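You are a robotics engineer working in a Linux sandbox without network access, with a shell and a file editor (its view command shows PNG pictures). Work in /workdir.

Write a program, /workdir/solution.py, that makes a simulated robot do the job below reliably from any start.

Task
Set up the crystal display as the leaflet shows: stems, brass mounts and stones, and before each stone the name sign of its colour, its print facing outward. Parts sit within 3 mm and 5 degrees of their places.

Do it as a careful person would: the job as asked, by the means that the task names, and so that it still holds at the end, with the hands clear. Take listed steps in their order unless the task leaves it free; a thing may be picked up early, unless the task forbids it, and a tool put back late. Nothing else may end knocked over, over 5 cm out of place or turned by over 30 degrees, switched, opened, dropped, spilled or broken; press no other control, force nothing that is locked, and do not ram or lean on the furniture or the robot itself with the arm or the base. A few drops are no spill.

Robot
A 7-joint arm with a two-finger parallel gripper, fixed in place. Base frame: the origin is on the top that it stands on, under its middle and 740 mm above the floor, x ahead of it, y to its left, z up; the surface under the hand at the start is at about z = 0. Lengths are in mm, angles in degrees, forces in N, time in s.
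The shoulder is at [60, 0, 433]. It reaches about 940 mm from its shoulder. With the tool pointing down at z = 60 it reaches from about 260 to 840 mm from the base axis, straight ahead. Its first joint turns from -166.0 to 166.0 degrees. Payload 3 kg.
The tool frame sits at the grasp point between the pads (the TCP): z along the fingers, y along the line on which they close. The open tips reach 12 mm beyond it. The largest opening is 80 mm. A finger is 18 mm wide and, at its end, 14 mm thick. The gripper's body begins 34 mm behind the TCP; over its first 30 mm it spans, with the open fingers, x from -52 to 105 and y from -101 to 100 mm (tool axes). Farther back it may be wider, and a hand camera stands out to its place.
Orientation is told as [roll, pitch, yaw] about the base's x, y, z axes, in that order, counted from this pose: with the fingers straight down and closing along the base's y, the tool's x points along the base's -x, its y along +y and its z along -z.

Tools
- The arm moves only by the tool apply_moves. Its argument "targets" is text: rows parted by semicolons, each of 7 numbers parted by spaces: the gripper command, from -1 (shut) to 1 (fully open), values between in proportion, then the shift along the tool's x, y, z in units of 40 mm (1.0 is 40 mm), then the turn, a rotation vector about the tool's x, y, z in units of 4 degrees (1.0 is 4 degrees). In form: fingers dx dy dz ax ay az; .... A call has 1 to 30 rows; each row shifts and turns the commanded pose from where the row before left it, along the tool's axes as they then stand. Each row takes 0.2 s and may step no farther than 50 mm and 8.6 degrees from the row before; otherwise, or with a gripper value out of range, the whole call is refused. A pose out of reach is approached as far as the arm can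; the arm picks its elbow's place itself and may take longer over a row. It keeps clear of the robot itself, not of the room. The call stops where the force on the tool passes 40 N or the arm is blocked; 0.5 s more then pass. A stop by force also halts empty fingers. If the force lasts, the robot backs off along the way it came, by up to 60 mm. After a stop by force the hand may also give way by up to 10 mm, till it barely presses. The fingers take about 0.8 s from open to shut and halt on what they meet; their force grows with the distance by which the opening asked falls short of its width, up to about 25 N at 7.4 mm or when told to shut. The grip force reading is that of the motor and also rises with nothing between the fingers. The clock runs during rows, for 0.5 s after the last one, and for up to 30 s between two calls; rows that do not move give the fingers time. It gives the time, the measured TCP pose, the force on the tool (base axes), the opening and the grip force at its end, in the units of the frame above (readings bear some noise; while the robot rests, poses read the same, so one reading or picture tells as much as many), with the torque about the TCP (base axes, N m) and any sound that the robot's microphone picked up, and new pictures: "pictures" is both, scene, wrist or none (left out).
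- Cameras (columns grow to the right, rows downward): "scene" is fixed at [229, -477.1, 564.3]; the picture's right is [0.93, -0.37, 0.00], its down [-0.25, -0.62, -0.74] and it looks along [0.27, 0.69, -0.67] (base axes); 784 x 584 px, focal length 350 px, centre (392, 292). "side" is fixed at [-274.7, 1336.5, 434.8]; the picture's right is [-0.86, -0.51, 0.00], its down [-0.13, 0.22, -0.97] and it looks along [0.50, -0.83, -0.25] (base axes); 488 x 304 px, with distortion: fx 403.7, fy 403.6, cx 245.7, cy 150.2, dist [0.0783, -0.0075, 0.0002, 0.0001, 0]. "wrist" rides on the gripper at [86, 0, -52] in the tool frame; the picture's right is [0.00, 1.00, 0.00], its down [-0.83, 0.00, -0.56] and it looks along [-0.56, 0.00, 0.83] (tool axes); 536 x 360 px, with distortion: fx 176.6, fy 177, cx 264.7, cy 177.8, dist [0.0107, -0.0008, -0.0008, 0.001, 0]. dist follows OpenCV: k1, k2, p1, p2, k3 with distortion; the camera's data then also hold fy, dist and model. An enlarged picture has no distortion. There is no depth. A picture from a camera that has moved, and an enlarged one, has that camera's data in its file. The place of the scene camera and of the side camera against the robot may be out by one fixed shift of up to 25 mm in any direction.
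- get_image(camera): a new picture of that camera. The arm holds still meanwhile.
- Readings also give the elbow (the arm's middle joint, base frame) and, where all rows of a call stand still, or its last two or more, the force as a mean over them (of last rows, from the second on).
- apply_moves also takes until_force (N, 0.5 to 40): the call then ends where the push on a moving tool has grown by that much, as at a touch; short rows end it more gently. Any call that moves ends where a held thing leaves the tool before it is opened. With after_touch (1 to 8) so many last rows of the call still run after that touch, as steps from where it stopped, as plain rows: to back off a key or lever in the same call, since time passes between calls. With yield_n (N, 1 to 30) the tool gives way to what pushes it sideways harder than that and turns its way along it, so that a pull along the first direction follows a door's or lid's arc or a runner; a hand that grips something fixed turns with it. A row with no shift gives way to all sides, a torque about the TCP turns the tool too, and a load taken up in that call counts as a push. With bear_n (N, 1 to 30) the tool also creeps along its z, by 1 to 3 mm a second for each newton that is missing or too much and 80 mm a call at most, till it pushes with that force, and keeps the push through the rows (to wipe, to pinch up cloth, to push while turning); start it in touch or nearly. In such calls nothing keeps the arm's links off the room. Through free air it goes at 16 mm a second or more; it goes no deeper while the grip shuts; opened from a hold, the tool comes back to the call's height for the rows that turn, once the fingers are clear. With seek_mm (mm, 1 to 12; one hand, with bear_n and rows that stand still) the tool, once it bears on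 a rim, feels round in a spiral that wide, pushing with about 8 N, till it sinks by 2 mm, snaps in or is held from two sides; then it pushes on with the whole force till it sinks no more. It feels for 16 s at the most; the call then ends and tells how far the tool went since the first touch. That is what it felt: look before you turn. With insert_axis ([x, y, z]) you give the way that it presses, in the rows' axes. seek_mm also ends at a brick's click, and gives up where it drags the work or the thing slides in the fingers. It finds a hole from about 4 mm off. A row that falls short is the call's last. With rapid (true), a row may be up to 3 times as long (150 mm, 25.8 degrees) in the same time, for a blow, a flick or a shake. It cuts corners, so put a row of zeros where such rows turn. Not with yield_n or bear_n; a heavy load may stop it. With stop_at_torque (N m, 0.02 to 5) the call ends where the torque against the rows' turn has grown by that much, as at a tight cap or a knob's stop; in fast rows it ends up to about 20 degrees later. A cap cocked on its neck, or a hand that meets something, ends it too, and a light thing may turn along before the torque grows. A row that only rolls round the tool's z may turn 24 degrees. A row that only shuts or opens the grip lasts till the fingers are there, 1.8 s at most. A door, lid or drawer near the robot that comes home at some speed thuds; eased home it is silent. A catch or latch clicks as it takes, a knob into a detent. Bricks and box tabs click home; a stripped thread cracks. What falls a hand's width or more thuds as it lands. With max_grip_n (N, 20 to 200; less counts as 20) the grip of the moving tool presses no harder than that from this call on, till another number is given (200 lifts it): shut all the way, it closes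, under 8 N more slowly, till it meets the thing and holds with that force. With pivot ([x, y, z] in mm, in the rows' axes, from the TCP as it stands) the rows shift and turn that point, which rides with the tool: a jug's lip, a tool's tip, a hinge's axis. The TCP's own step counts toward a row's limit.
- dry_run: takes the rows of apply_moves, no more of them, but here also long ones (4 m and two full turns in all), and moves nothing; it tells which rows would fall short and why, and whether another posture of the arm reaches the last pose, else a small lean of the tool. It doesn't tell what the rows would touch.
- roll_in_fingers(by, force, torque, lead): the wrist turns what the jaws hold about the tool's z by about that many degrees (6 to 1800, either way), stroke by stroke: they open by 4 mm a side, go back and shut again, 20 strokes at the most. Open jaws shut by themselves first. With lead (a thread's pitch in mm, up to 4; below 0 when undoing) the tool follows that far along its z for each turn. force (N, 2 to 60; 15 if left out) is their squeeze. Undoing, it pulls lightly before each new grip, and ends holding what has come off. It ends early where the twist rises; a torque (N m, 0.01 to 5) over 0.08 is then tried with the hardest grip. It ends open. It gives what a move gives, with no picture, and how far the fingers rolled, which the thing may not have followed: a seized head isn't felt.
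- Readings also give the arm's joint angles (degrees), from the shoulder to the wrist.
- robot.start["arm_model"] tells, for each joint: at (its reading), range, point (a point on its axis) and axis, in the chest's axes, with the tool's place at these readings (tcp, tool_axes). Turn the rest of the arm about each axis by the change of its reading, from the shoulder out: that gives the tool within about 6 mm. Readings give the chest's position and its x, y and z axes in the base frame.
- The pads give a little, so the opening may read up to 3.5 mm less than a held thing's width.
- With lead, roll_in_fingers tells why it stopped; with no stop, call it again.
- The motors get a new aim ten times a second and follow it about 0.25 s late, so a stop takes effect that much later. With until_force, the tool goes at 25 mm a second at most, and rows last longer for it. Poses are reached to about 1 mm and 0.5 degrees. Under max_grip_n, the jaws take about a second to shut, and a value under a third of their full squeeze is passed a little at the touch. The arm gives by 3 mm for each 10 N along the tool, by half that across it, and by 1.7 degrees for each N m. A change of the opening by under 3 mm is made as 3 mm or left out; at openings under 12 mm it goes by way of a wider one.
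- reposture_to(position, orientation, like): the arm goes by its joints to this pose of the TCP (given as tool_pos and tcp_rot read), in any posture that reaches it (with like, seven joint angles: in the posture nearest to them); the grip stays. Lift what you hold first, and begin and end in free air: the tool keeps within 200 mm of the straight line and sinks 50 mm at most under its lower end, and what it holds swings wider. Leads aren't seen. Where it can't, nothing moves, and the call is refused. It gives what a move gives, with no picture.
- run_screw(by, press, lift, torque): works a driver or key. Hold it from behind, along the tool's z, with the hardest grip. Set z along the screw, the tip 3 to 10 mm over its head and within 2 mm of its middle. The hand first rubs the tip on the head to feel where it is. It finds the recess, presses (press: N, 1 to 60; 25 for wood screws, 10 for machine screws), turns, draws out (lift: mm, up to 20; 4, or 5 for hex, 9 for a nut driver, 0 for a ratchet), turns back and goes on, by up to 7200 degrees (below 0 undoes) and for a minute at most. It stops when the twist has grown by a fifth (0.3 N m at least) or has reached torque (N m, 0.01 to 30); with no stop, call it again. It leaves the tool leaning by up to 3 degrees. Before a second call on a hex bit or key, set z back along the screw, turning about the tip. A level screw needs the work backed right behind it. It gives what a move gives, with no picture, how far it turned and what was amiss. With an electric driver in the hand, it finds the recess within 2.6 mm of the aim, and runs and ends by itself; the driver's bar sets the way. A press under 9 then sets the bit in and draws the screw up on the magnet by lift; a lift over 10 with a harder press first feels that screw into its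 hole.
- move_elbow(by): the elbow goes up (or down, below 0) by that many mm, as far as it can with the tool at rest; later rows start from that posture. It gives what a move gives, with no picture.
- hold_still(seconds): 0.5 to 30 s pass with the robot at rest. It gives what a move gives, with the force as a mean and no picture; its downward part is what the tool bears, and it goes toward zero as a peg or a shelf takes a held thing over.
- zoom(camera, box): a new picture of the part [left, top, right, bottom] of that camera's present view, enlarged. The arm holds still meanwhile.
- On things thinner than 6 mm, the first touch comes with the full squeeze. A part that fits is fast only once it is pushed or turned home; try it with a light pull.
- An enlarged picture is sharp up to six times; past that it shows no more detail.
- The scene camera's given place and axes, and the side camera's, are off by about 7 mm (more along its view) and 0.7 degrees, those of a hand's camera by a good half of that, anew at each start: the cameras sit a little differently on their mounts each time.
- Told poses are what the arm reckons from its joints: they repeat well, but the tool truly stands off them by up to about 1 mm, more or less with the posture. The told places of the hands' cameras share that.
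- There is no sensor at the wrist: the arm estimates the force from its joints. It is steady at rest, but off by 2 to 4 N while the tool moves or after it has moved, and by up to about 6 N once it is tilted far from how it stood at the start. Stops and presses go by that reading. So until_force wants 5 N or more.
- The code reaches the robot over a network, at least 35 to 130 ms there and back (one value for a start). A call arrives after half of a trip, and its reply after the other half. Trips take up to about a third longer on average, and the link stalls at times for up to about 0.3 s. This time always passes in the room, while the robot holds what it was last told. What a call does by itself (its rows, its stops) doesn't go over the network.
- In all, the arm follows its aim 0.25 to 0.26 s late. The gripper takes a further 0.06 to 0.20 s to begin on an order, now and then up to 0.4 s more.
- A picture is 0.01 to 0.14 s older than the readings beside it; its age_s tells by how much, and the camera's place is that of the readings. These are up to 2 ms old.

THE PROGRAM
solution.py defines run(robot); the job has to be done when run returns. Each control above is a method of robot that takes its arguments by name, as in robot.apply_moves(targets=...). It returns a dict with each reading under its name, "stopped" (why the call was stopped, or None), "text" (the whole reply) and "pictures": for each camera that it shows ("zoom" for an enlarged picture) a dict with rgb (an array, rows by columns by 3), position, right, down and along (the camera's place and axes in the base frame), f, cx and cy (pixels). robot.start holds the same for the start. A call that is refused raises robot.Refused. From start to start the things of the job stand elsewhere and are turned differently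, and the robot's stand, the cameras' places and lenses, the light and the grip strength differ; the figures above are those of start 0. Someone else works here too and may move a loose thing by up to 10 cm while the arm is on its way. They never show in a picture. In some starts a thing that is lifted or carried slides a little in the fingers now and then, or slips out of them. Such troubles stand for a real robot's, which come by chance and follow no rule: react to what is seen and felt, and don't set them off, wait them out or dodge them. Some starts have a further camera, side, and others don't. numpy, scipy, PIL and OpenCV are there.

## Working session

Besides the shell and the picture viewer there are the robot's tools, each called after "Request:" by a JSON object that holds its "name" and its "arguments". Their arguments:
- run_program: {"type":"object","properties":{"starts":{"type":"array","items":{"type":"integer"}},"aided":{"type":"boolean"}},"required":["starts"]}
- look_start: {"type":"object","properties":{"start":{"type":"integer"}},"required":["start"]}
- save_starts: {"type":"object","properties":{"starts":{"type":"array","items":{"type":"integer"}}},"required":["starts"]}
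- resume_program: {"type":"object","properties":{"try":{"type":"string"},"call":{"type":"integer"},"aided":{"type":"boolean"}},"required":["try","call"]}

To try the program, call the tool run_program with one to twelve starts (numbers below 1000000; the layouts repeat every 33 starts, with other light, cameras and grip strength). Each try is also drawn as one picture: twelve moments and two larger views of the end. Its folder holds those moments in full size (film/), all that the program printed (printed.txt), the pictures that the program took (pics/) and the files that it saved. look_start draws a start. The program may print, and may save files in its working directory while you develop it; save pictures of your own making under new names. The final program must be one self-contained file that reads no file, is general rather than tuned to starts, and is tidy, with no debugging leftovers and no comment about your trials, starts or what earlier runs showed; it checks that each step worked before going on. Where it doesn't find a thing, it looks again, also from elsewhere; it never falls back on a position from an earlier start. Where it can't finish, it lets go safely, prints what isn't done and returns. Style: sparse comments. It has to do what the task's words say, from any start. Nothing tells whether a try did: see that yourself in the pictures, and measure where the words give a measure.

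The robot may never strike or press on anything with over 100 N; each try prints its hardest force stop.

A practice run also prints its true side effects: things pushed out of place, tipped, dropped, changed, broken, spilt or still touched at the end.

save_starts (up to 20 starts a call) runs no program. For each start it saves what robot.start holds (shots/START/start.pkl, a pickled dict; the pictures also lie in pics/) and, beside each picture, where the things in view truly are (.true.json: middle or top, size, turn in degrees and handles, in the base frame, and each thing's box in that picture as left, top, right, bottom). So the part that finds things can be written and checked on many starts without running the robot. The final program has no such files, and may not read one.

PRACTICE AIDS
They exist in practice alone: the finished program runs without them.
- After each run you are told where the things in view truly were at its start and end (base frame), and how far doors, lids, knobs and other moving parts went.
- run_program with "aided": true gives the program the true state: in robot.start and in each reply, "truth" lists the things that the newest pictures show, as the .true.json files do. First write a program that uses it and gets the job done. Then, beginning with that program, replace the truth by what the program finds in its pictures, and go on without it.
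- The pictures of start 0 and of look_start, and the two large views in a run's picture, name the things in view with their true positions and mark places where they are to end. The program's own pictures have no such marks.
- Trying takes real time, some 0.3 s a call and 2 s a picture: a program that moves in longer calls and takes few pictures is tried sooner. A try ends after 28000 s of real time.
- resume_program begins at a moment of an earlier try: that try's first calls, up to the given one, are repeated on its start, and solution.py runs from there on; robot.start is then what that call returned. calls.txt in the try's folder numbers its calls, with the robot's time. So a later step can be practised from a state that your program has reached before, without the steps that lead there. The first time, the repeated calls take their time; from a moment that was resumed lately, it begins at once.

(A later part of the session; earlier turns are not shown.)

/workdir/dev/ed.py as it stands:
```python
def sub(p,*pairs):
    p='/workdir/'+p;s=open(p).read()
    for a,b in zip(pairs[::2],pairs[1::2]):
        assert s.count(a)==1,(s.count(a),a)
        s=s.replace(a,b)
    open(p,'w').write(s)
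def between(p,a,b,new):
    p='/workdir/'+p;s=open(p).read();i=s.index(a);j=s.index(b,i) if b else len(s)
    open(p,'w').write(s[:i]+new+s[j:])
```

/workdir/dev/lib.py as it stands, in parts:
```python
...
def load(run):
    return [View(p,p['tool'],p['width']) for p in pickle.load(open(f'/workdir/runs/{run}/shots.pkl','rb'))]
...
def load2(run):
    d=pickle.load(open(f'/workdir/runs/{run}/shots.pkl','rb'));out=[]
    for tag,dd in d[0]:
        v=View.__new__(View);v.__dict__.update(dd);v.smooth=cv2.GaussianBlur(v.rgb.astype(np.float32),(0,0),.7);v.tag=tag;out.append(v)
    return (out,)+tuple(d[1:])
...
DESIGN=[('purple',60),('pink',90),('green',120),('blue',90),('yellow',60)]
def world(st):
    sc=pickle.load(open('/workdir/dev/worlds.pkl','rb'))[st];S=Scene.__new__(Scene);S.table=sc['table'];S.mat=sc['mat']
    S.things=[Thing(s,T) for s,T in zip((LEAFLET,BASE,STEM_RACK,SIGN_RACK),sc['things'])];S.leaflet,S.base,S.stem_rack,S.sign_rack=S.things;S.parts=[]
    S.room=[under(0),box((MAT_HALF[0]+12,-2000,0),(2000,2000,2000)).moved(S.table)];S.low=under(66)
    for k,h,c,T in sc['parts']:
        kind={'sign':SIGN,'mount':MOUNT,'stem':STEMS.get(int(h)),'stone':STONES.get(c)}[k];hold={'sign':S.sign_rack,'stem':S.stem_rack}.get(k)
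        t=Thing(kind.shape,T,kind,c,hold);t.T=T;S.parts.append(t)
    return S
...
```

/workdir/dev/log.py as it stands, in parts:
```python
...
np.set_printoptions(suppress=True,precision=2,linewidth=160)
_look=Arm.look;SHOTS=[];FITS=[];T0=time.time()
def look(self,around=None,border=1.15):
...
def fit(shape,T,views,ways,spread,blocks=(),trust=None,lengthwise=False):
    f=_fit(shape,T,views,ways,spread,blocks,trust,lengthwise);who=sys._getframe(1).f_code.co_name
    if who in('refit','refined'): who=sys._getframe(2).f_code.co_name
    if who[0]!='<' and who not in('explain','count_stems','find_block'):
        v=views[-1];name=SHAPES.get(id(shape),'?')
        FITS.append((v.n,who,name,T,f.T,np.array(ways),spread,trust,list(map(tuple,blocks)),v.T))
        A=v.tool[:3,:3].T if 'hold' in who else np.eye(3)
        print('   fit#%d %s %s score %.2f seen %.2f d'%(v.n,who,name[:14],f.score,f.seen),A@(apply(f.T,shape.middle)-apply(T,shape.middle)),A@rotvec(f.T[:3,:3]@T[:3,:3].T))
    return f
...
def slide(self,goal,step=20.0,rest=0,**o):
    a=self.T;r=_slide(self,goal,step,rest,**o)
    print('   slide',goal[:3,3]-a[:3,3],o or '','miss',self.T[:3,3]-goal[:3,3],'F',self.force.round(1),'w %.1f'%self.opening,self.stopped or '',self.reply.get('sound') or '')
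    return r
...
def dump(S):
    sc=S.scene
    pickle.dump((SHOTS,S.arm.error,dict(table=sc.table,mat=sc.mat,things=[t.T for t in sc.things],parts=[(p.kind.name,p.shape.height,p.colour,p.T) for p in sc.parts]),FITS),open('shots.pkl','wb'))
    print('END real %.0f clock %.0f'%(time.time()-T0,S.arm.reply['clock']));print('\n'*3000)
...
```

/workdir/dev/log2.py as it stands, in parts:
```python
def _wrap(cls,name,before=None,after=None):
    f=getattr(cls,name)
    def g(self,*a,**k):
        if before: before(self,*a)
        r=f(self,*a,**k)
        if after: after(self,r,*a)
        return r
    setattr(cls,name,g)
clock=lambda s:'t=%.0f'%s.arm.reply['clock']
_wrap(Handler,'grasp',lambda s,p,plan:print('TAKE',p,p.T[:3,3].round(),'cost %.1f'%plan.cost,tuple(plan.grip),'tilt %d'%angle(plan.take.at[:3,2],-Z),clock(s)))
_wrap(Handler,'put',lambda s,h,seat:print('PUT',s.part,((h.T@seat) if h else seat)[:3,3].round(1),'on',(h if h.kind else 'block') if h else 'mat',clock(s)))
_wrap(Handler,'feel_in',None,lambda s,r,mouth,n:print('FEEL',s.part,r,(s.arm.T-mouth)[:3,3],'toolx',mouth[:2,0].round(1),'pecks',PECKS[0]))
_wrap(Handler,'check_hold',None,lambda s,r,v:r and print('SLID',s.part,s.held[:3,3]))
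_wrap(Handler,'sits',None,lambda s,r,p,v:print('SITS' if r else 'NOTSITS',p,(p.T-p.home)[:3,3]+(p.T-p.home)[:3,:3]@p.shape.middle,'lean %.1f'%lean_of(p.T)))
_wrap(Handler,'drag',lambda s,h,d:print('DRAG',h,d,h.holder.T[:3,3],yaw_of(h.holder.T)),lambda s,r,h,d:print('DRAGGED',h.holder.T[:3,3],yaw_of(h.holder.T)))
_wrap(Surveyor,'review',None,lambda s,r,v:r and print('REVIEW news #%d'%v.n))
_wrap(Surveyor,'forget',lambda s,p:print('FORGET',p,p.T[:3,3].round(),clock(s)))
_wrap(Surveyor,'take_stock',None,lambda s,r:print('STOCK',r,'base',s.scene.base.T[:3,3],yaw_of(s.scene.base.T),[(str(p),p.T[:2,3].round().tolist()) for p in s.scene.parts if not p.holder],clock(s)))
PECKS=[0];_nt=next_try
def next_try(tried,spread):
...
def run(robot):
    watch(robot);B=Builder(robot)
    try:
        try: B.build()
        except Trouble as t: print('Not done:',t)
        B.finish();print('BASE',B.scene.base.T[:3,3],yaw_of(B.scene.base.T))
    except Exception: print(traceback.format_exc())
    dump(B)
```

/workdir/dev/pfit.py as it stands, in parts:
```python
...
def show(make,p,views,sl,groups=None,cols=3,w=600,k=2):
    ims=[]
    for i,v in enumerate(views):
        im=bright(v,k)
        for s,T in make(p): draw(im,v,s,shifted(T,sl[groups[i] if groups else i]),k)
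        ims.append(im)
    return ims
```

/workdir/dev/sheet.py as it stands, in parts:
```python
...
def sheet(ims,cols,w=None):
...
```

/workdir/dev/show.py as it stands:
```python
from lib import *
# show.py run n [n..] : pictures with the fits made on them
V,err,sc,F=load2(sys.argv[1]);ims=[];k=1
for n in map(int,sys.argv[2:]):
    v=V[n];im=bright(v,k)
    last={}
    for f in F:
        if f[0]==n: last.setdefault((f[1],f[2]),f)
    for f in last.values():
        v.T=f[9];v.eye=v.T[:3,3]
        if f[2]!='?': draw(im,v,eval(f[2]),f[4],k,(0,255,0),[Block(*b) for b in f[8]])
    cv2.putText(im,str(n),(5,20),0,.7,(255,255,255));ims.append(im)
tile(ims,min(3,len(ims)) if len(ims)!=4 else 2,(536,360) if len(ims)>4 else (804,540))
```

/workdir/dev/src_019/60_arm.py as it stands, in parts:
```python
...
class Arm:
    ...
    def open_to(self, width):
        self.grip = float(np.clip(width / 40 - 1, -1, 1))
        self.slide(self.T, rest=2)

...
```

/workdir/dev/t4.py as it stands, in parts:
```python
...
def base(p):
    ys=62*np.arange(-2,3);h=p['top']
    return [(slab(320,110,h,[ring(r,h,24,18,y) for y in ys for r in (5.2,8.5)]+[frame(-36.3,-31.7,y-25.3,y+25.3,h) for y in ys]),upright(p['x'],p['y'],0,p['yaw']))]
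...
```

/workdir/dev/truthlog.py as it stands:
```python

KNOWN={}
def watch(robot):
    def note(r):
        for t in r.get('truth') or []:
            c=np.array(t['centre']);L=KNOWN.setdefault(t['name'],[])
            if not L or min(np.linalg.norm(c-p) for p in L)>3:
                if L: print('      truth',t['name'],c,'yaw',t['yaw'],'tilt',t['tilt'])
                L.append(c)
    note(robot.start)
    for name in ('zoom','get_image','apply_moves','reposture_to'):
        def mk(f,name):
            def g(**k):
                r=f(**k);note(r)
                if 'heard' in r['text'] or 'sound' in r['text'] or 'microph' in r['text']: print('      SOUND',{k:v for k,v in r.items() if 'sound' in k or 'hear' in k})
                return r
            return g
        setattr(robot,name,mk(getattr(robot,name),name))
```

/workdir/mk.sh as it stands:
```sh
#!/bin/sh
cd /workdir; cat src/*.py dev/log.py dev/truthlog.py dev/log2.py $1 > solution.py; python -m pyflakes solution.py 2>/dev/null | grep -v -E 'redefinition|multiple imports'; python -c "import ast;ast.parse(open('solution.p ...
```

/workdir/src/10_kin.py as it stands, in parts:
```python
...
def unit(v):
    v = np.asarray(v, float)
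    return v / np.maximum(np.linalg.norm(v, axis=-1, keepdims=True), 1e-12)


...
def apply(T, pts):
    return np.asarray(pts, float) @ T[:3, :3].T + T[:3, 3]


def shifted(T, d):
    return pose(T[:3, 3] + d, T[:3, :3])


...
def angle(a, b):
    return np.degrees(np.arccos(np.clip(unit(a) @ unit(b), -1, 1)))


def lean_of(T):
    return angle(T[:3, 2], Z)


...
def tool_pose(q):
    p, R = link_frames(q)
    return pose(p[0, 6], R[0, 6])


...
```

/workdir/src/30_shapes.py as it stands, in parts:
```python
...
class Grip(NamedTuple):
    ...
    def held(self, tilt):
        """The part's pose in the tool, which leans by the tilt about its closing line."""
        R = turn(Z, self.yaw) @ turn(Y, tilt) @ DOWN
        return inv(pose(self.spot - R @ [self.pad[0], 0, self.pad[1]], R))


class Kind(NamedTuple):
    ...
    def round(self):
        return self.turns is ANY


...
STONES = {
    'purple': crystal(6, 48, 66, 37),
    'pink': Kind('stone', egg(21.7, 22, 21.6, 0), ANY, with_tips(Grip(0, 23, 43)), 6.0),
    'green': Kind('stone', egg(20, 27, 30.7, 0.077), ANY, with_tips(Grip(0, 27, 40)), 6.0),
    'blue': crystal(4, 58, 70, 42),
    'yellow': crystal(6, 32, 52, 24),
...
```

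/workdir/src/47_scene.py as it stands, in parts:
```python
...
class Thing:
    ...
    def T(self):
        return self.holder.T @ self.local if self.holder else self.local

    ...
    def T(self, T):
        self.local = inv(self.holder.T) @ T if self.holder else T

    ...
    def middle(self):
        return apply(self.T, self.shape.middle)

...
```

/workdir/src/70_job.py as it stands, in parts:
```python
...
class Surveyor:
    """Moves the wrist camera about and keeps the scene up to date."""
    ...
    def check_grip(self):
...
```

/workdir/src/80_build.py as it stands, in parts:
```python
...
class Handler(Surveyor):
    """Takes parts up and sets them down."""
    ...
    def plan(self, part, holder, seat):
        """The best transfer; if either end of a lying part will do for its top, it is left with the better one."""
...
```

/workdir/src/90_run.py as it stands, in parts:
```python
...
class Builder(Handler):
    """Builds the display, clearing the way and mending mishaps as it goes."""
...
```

```bash
cd /workdir/dev; cat > /tmp/e5.py <<'E'
from ed import *
sub('dev/log.py',"FITS),open","FITS,IDENTS),open","SHOTS=[];","SHOTS=[];IDENTS=[];",
"if who[0]!='<' and who not in('explain','count_stems','find_block'):","if who[0]!='<' and who not in('explain','count_stems','find_block','pose_of'):")
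sub('dev/truthlog.py',"        for t in r.get('truth') or []:\n","        if r.get('truth'): LAST[:]=r['truth']\n        for t in r.get('truth') or []:\n","KNOWN={}\n",'''KNOWN={};LAST=[]
def true_of(kind,colour,p):
    c=[t for t in LAST if kind.name in t['name'] and (colour or '') in t['name']]
    return min(c,key=lambda t:np.linalg.norm(t['centre']-p)) if c else None
def versus(kind,colour,T):
    m=apply(T,kind.shape.middle);t=true_of(kind,colour,m)
    return 'err %s lean %.0f/%d'%((m-t['centre']).round(1),lean_of(T),t['tilt']) if t else 'lean %.0f/?'%lean_of(T)
''')
sub('dev/log2.py',
"_wrap(Handler,'check_hold',None,lambda s,r,v:r and print('SLID',s.part,s.held[:3,3]))",
"_wrap(Handler,'check_hold',None,lambda s,r,v:print('SLID' if r else 'HOLD','#%d'%v.n,s.part,s.held[:3,3].round(1),versus(s.part.kind,s.part.colour,s.part.T)))",
"_wrap(Surveyor,'review',None,lambda s,r,v:r and print('REVIEW news #%d'%v.n))",
'''_wrap(Surveyor,'notice',None,lambda s,r,v:r and print('NOTICE #%d'%v.n,s.scene.parts[-1],s.scene.parts[-1].T[:3,3].round()))
_wrap(Surveyor,'search',lambda s,k,c:print('SEARCH',k.name,c,'#%d'%len(SHOTS),clock(s)),lambda s,r,k,c:print('SEARCHED',r,'#%d'%len(SHOTS)))
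_wrap(Surveyor,'read_sign',None,lambda s,r,p,v:print('READ',p,'unread' if p.unread else 'read','lean %.0f'%lean_of(p.T),'front',-p.T[:3,0].round(1)))
_wrap(Handler,'push',None,lambda s,r,p:print('PUSH',p,r,p.middle.round()))
_wrap(Builder,'rescue',lambda s,p,o:print('RESCUE',p,'real %.0f'%(time.time()-T0)))
_wrap(Builder,'dig_out',lambda s,p,*o:print('DIG',p,'real %.0f'%(time.time()-T0)))
def snap(sc): return dict(table=sc.table,mat=sc.mat,things=[t.T for t in sc.things],parts=[(p.kind.name,p.shape.height,p.colour,p.T) for p in sc.parts])
def ident(sc,r,kind,spot,bd):
    m=apply(r[2],kind.shape.middle);colour=next((c for c,k in STONES.items() if k is kind),None)
    print('IDENT #%d'%bd[0].view.n,kind.name,colour or '','score %.2f ov %.2f'%r[:2],m.round(),versus(kind,colour,r[2]))
    IDENTS.append(([b.view.n for b in bd],spot,(kind.name,kind.shape.height,colour),snap(sc),r,true_of(kind,colour,m)))
_wrap(Scene,'pose_of',None,ident)''',
"watch(robot);B=Builder(robot)","watch(robot);B=Builder(robot);BUILDER[:]=[B]","PECKS=[0];","PECKS=[0];BUILDER=[];",
"'tilt %d'%angle(plan.take.at[:3,2],-Z),clock(s)","'tilt %d/%d'%(angle(plan.take.at[:3,2],-Z),angle(plan.leave.at[:3,2],-Z)),'lean %d'%lean_of(p.T),clock(s)")
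sub('dev/lib.py',"def world(st):\n    sc=pickle.load(open('/workdir/dev/worlds.pkl','rb'))[st];","def world(st):\n    sc=st if isinstance(st,dict) else pickle.load(open('/workdir/dev/worlds.pkl','rb'))[st];")
sub('dev/show.py',"V,err,sc,F=load2(sys.argv[1])","V,err,sc,F=load2(sys.argv[1])[:4]")
E
PYTHONPATH=. python /tmp/e5.py; cat > drops.py <<'E'

DROP=dict(p=0.4,done=set(),rng=None,armed=None)
_take=Handler.take
def take(self,part,plan):
    _take(self,part,plan)
    if DROP['rng'] is None: DROP['rng']=np.random.default_rng(int(abs(self.scene.base.T[:2,3]).sum()*100))
    key=(part.kind.name,part.colour,part.shape.height,sum(p.part is not None for p in self.places))
    DROP['armed']=key not in DROP['done'] and DROP['rng'].random()<DROP['p'];DROP['done'].add(key)
Handler.take=take
_follow=Surveyor.follow
def follow(self,way):
    if not(self.part and DROP['armed']) or len(way)<2: return _follow(self,way)
    DROP['armed']=False;rng=DROP['rng'];k=rng.integers(len(way)-1);f=rng.uniform(.05,.9);q=way[k]+f*(way[k+1]-way[k])
    if not _follow(self,way[:k+1]+[q]): return False
    arm=self.arm;d=unit((tool_pose(way[k+1])-arm.T)[:3,3]*[1,1,0])*12
    print('TESTDROP',self.part,arm.T[:3,3].round());arm.grip=float(np.clip((arm.opening+14)/40-1,-1,1));arm.slide(shifted(arm.T,d),step=4);arm.slide(shifted(arm.T,15*Z));arm.open_to(0)
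    self.check_grip();return False
Surveyor.follow=follow
E
cat > rep.sh <<'E'
#!/bin/sh
# rep.sh RUN : short report
for d in /workdir/runs/$1*; do echo "== ${d##*/}"; grep -E '^(FEEL|NOTSITS|Trouble|Not done|SLID|NOTICE|END|Trace|DRAG|TESTDROP|IDENT|SEARCHED F|READ|PUSH|RESCUE|DIG|PUT .* on mat|TAKE.* lean ([3-9][0-9]|1[0-9][0-9]) )|Error|REFUSED' $d/printed.txt | grep -v 'is not where it was' | sed -E 's/  +/ /g; s/\([^ ]*, .*\) tilt/tilt/; s/ t=[0-9]+//' | cut -c1-${2:-120} | awk '/^FEEL/{printf "%s%s ", $NF, ($0~/False/)?"x":""; next} {if($0!=last)print; last=$0}' | head -${3:-14}; done
E
cd ..; ./mk.sh dev/drops.py
```

```text
(no output)
```

Request:
{"name": "run_program", "arguments": {"starts": [35,44,47], "aided": true}}

```text
start 35: the program ran to its end; ended at 1860 s after 1146 calls; force stops 1, the hardest at 40 N; side effects: crystal cup was dropped, not set down; crystal green was dropped, not set down; crystal blue was dropped, not set down; crystal cup was dropped, not set down; picture: runs/020_start35/film.png
truly, at the start (base frame, mm): short brass stem middle [316.0, 264.0, 42.0], turned -43.0 degrees; brass mount middle [483.0, 82.0, 13.0], turned -18.0 degrees; purple amethyst stone middle [849.0, -290.0, 33.0], turned -75.0 degrees; purple name sign middle [605.0, -203.0, 28.0], turned -55.0 degrees; medium brass stem middle [244.0, 332.0, 57.0], turned -43.0 degrees; brass mount middle [262.0, -17.0, 13.0], turned -83.0 degrees; pink rose quartz stone middle [630.0, -355.0, 22.0], turned 109.0 degrees; pink name sign middle [670.0, -157.0, 28.0], turned -55.0 degrees; long brass stem middle [207.0, 366.0, 72.0], turned -43.0 degrees; brass mount middle [124.0, 300.0, 13.0], turned 141.0 degrees; green malachite stone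 middle [850.0, -164.0, 29.0], turned -111.0 degrees; green name sign middle [539.0, -249.0, 28.0], turned -55.0 degrees; medium brass stem middle [353.0, 229.0, 57.0], turned -43.0 degrees; brass mount middle [456.0, 358.0, 13.0], turned 89.0 degrees; blue lapis stone middle [709.0, -251.0, 35.0], turned -28.0 degrees; blue name sign middle [637.0, -180.0, 28.0], turned -55.0 degrees
truly, at the end (base frame, mm): short brass stem middle [532.0, -110.0, 44.0], turned -135.0 degrees; brass mount middle [532.0, -111.0, 75.0], turned -48.0 degrees; purple amethyst stone middle [357.0, 66.0, 114.0], turned 15.0 degrees; purple name sign middle [320.0, 28.0, 40.0], turned -45.0 degrees; medium brass stem middle [400.0, 21.0, 59.0], turned -117.0 degrees; brass mount middle [356.0, 65.0, 74.0], turned -52.0 degrees; pink rose quartz stone middle [401.0, 21.0, 133.0], turned -72.0 degrees; pink name sign middle [363.0, -15.0, 40.0], turned -45.0 degrees; long brass stem middle [444.0, -23.0, 74.0], turned 135.0 degrees; brass mount middle [444.0, -23.0, 134.0], turned -136.0 degrees; green malachite stone middle [443.0, -24.0, 170.0], turned 133.0 degrees; green name sign middle [407.0, -60.0, 40.0], turned -45.0 degrees; medium brass stem middle [488.0, -67.0, 59.0], turned -104.0 degrees; brass mount middle [488.0, -67.0, 105.0], turned 28.0 degrees; blue lapis stone middle [488.0, -66.0, 147.0], turned 135.0 degrees; blue name sign middle [452.0, -103.0, 40.0], turned -45.0 degrees

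start 44: the program ran to its end; ended at 1594 s after 1049 calls; force stops 0; side effects: none; picture: runs/020_start44/film.png
truly, at the start (base frame, mm): short brass stem middle [301.0, 279.0, 42.0], turned -45.0 degrees; brass mount middle [391.0, 363.0, 13.0], turned 148.0 degrees; purple amethyst stone middle [784.0, -132.0, 33.0], turned -37.0 degrees; purple name sign middle [604.0, -150.0, 28.0], turned -43.0 degrees; medium brass stem middle [230.0, 350.0, 57.0], turned -45.0 degrees; brass mount middle [424.0, 176.0, 13.0], turned -80.0 degrees; pink rose quartz stone middle [729.0, -193.0, 22.0], turned -56.0 degrees; pink name sign middle [658.0, -92.0, 28.0], turned -43.0 degrees; long brass stem middle [194.0, 385.0, 72.0], turned -45.0 degrees; brass mount middle [53.0, 294.0, 13.0], turned 170.0 degrees; green malachite stone middle [863.0, -197.0, 29.0], turned -178.0 degrees; green name sign middle [549.0, -209.0, 28.0], turned -43.0 degrees; medium brass stem middle [336.0, 244.0, 57.0], turned -45.0 degrees; brass mount middle [90.0, 416.0, 13.0], turned -62.0 degrees; blue lapis stone middle [437.0, -275.0, 35.0], turned -95.0 degrees; blue name sign middle [631.0, -121.0, 28.0], turned -43.0 degrees
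truly, at the end (base frame, mm): short brass stem middle [496.0, -75.0, 44.0], turned -135.0 degrees; brass mount middle [496.0, -75.0, 75.0], turned 3.0 degrees; purple amethyst stone middle [321.0, 101.0, 114.0], turned 135.0 degrees; purple name sign middle [284.0, 64.0, 40.0], turned -45.0 degrees; medium brass stem middle [365.0, 57.0, 59.0], turned -45.0 degrees; brass mount middle [321.0, 100.0, 74.0], turned -51.0 degrees; pink rose quartz stone middle [366.0, 57.0, 133.0], turned 140.0 degrees; pink name sign middle [328.0, 20.0, 40.0], turned -45.0 degrees; long brass stem middle [408.0, 13.0, 74.0], turned -121.0 degrees; brass mount middle [452.0, -31.0, 105.0], turned -71.0 degrees; green malachite stone middle [408.0, 11.0, 170.0], turned 120.0 degrees; green name sign middle [372.0, -24.0, 40.0], turned -46.0 degrees; medium brass stem middle [453.0, -31.0, 59.0], turned -136.0 degrees; brass mount middle [409.0, 12.0, 134.0], turned -166.0 degrees; blue lapis stone middle [454.0, -32.0, 147.0], turned -45.0 degrees; blue name sign middle [416.0, -68.0, 40.0], turned -45.0 degrees

start 47: the program ran to its end; ended at 5418 s after 3090 calls; force stops 0; side effects: none; picture: runs/020_start47/film.png
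truly, at the start (base frame, mm): short brass stem middle [695.0, 106.0, 42.0], turned -139.0 degrees; brass mount middle [558.0, 5.0, 13.0], turned -1.0 degrees; purple amethyst stone middle [114.0, -460.0, 33.0], turned 118.0 degrees; purple name sign middle [186.0, -182.0, 28.0], turned -163.0 degrees; medium brass stem middle [770.0, 172.0, 57.0], turned -139.0 degrees; brass mount middle [423.0, 284.0, 13.0], turned -127.0 degrees; pink rose quartz stone middle [344.0, -373.0, 22.0], turned 20.0 degrees; pink name sign middle [209.0, -258.0, 28.0], turned -163.0 degrees; long brass stem middle [807.0, 205.0, 72.0], turned -139.0 degrees; brass mount middle [617.0, 167.0, 13.0], turned -62.0 degrees; green malachite stone middle [309.0, -297.0, 29.0], turned 14.0 degrees; green name sign middle [163.0, -105.0, 28.0], turned -163.0 degrees; medium brass stem middle [657.0, 72.0, 57.0], turned -139.0 degrees; brass mount middle [463.0, -110.0, 13.0], turned 113.0 degrees; blue lapis stone middle [383.0, -490.0, 35.0], turned 87.0 degrees; blue name sign middle [198.0, -220.0, 28.0], turned -163.0 degrees
truly, at the end (base frame, mm): short brass stem middle [429.0, -52.0, 5.0], turned -45.0 degrees; brass mount middle [240.0, -545.0, 13.0], turned -56.0 degrees; purple amethyst stone middle [489.0, 70.0, 114.0], turned -135.0 degrees; purple name sign middle [453.0, 104.0, 40.0], turned -135.0 degrees; medium brass stem middle [730.0, 139.0, 57.0], turned 102.0 degrees; brass mount middle [423.0, 284.0, 13.0], turned -127.0 degrees; pink rose quartz stone middle [344.0, -373.0, 22.0], turned 20.0 degrees; pink name sign middle [436.0, -192.0, 2.0], turned -37.0 degrees; long brass stem middle [654.0, 73.0, 72.0], turned 70.0 degrees; brass mount middle [489.0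, 69.0, 74.0], turned -76.0 degrees; green malachite stone middle [133.0, -439.0, 29.0], turned -6.0 degrees; green name sign middle [245.0, -141.0, 2.0], turned -85.0 degrees; medium brass stem middle [692.0, 105.0, 57.0], turned -18.0 degrees; brass mount middle [277.0, 303.0, 13.0], turned -171.0 degrees; blue lapis stone middle [383.0, -490.0, 35.0], turned 87.0 degrees; blue name sign middle [210.0, -298.0, 12.0], turned -163.0 degrees
```

```bash
cd /workdir && ls && wc -l src/*.py dev/*.py && cat dev/rep.sh
```

```text
dev
mk.sh
pics
runs
shots
solution.py
src
start0
   161 src/10_kin.py
   124 src/20_view.py
   206 src/30_shapes.py
   134 src/40_fit.py
   108 src/45_layout.py
   299 src/47_scene.py
    37 src/48_leaflet.py
   203 src/50_plan.py
   252 src/55_grasp.py
    80 src/60_arm.py
   367 src/70_job.py
   304 src/80_build.py
   287 src/90_run.py
    18 dev/chk.py
    25 dev/dims.py
    25 dev/dims2.py
    18 dev/drops.py
    39 dev/e10.py
     7 dev/e2.py
    31 dev/e3.py
    25 dev/e4.py
    52 dev/e5.py
     6 dev/e6.py
    17 dev/e7.py
    18 dev/e8.py
    33 dev/e9.py
     9 dev/ed.py
    16 dev/k0.py
    43 dev/lib.py
    52 dev/log.py
    41 dev/log2.py
    10 dev/mkworlds.py
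    52 dev/pfit.py
    11 dev/scores.py
     9 dev/sheet.py
    13 dev/show.py
    18 dev/t1.py
     8 dev/t10.py
     4 dev/t11.py
    29 dev/t12.py
    11 dev/t13.py
    24 dev/t14.py
    19 dev/t15.py
    23 dev/t16.py
     5 dev/t17.py
    25 dev/t18.py
     5 dev/t19.py
    15 dev/t2.py
     3 dev/t20.py
    18 dev/t21.py
    10 dev/t22.py
    48 dev/t23.py
    15 dev/t24.py
    19 dev/t25.py
    10 dev/t26.py
    12 dev/t27.py
     5 dev/t28.py
    14 dev/t29.py
    27 dev/t3.py
    14 dev/t30.py
    16 dev/t31.py
    24 dev/t32.py
    33 dev/t4.py
    10 dev/t5.py
    22 dev/t6.py
     8 dev/t7.py
    22 dev/t8.py
     4 dev/t9.py
    18 dev/tri.py
    25 dev/truthlog.py
    39 dev/x1.py
  3734 total
#!/bin/sh
# rep.sh RUN : short report
for d in /workdir/runs/$1*; do echo "== ${d##*/}"; grep -E '^(FEEL|NOTSITS|Trouble|Not done|SLID|NOTICE|END|Trace|DRAG|TESTDROP|IDENT|SEARCHED F|READ|PUSH|RESCUE|DIG|PUT .* on mat|TAKE.* lean ([3-9][0-9]|1[0-9][0-9]) )|Error|REFUSED' $d/printed.txt | grep -v 'is not where it was' | sed -E 's/  +/ /g; s/\([^ ]*, .*\) tilt/tilt/; s/ t=[0-9]+//' | cut -c1-${2:-120} | awk '/^FEEL/{printf "%s%s ", $NF, ($0~/False/)?"x":""; next} {if($0!=last)print; last=$0}' | head -${3:-14}; done
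```

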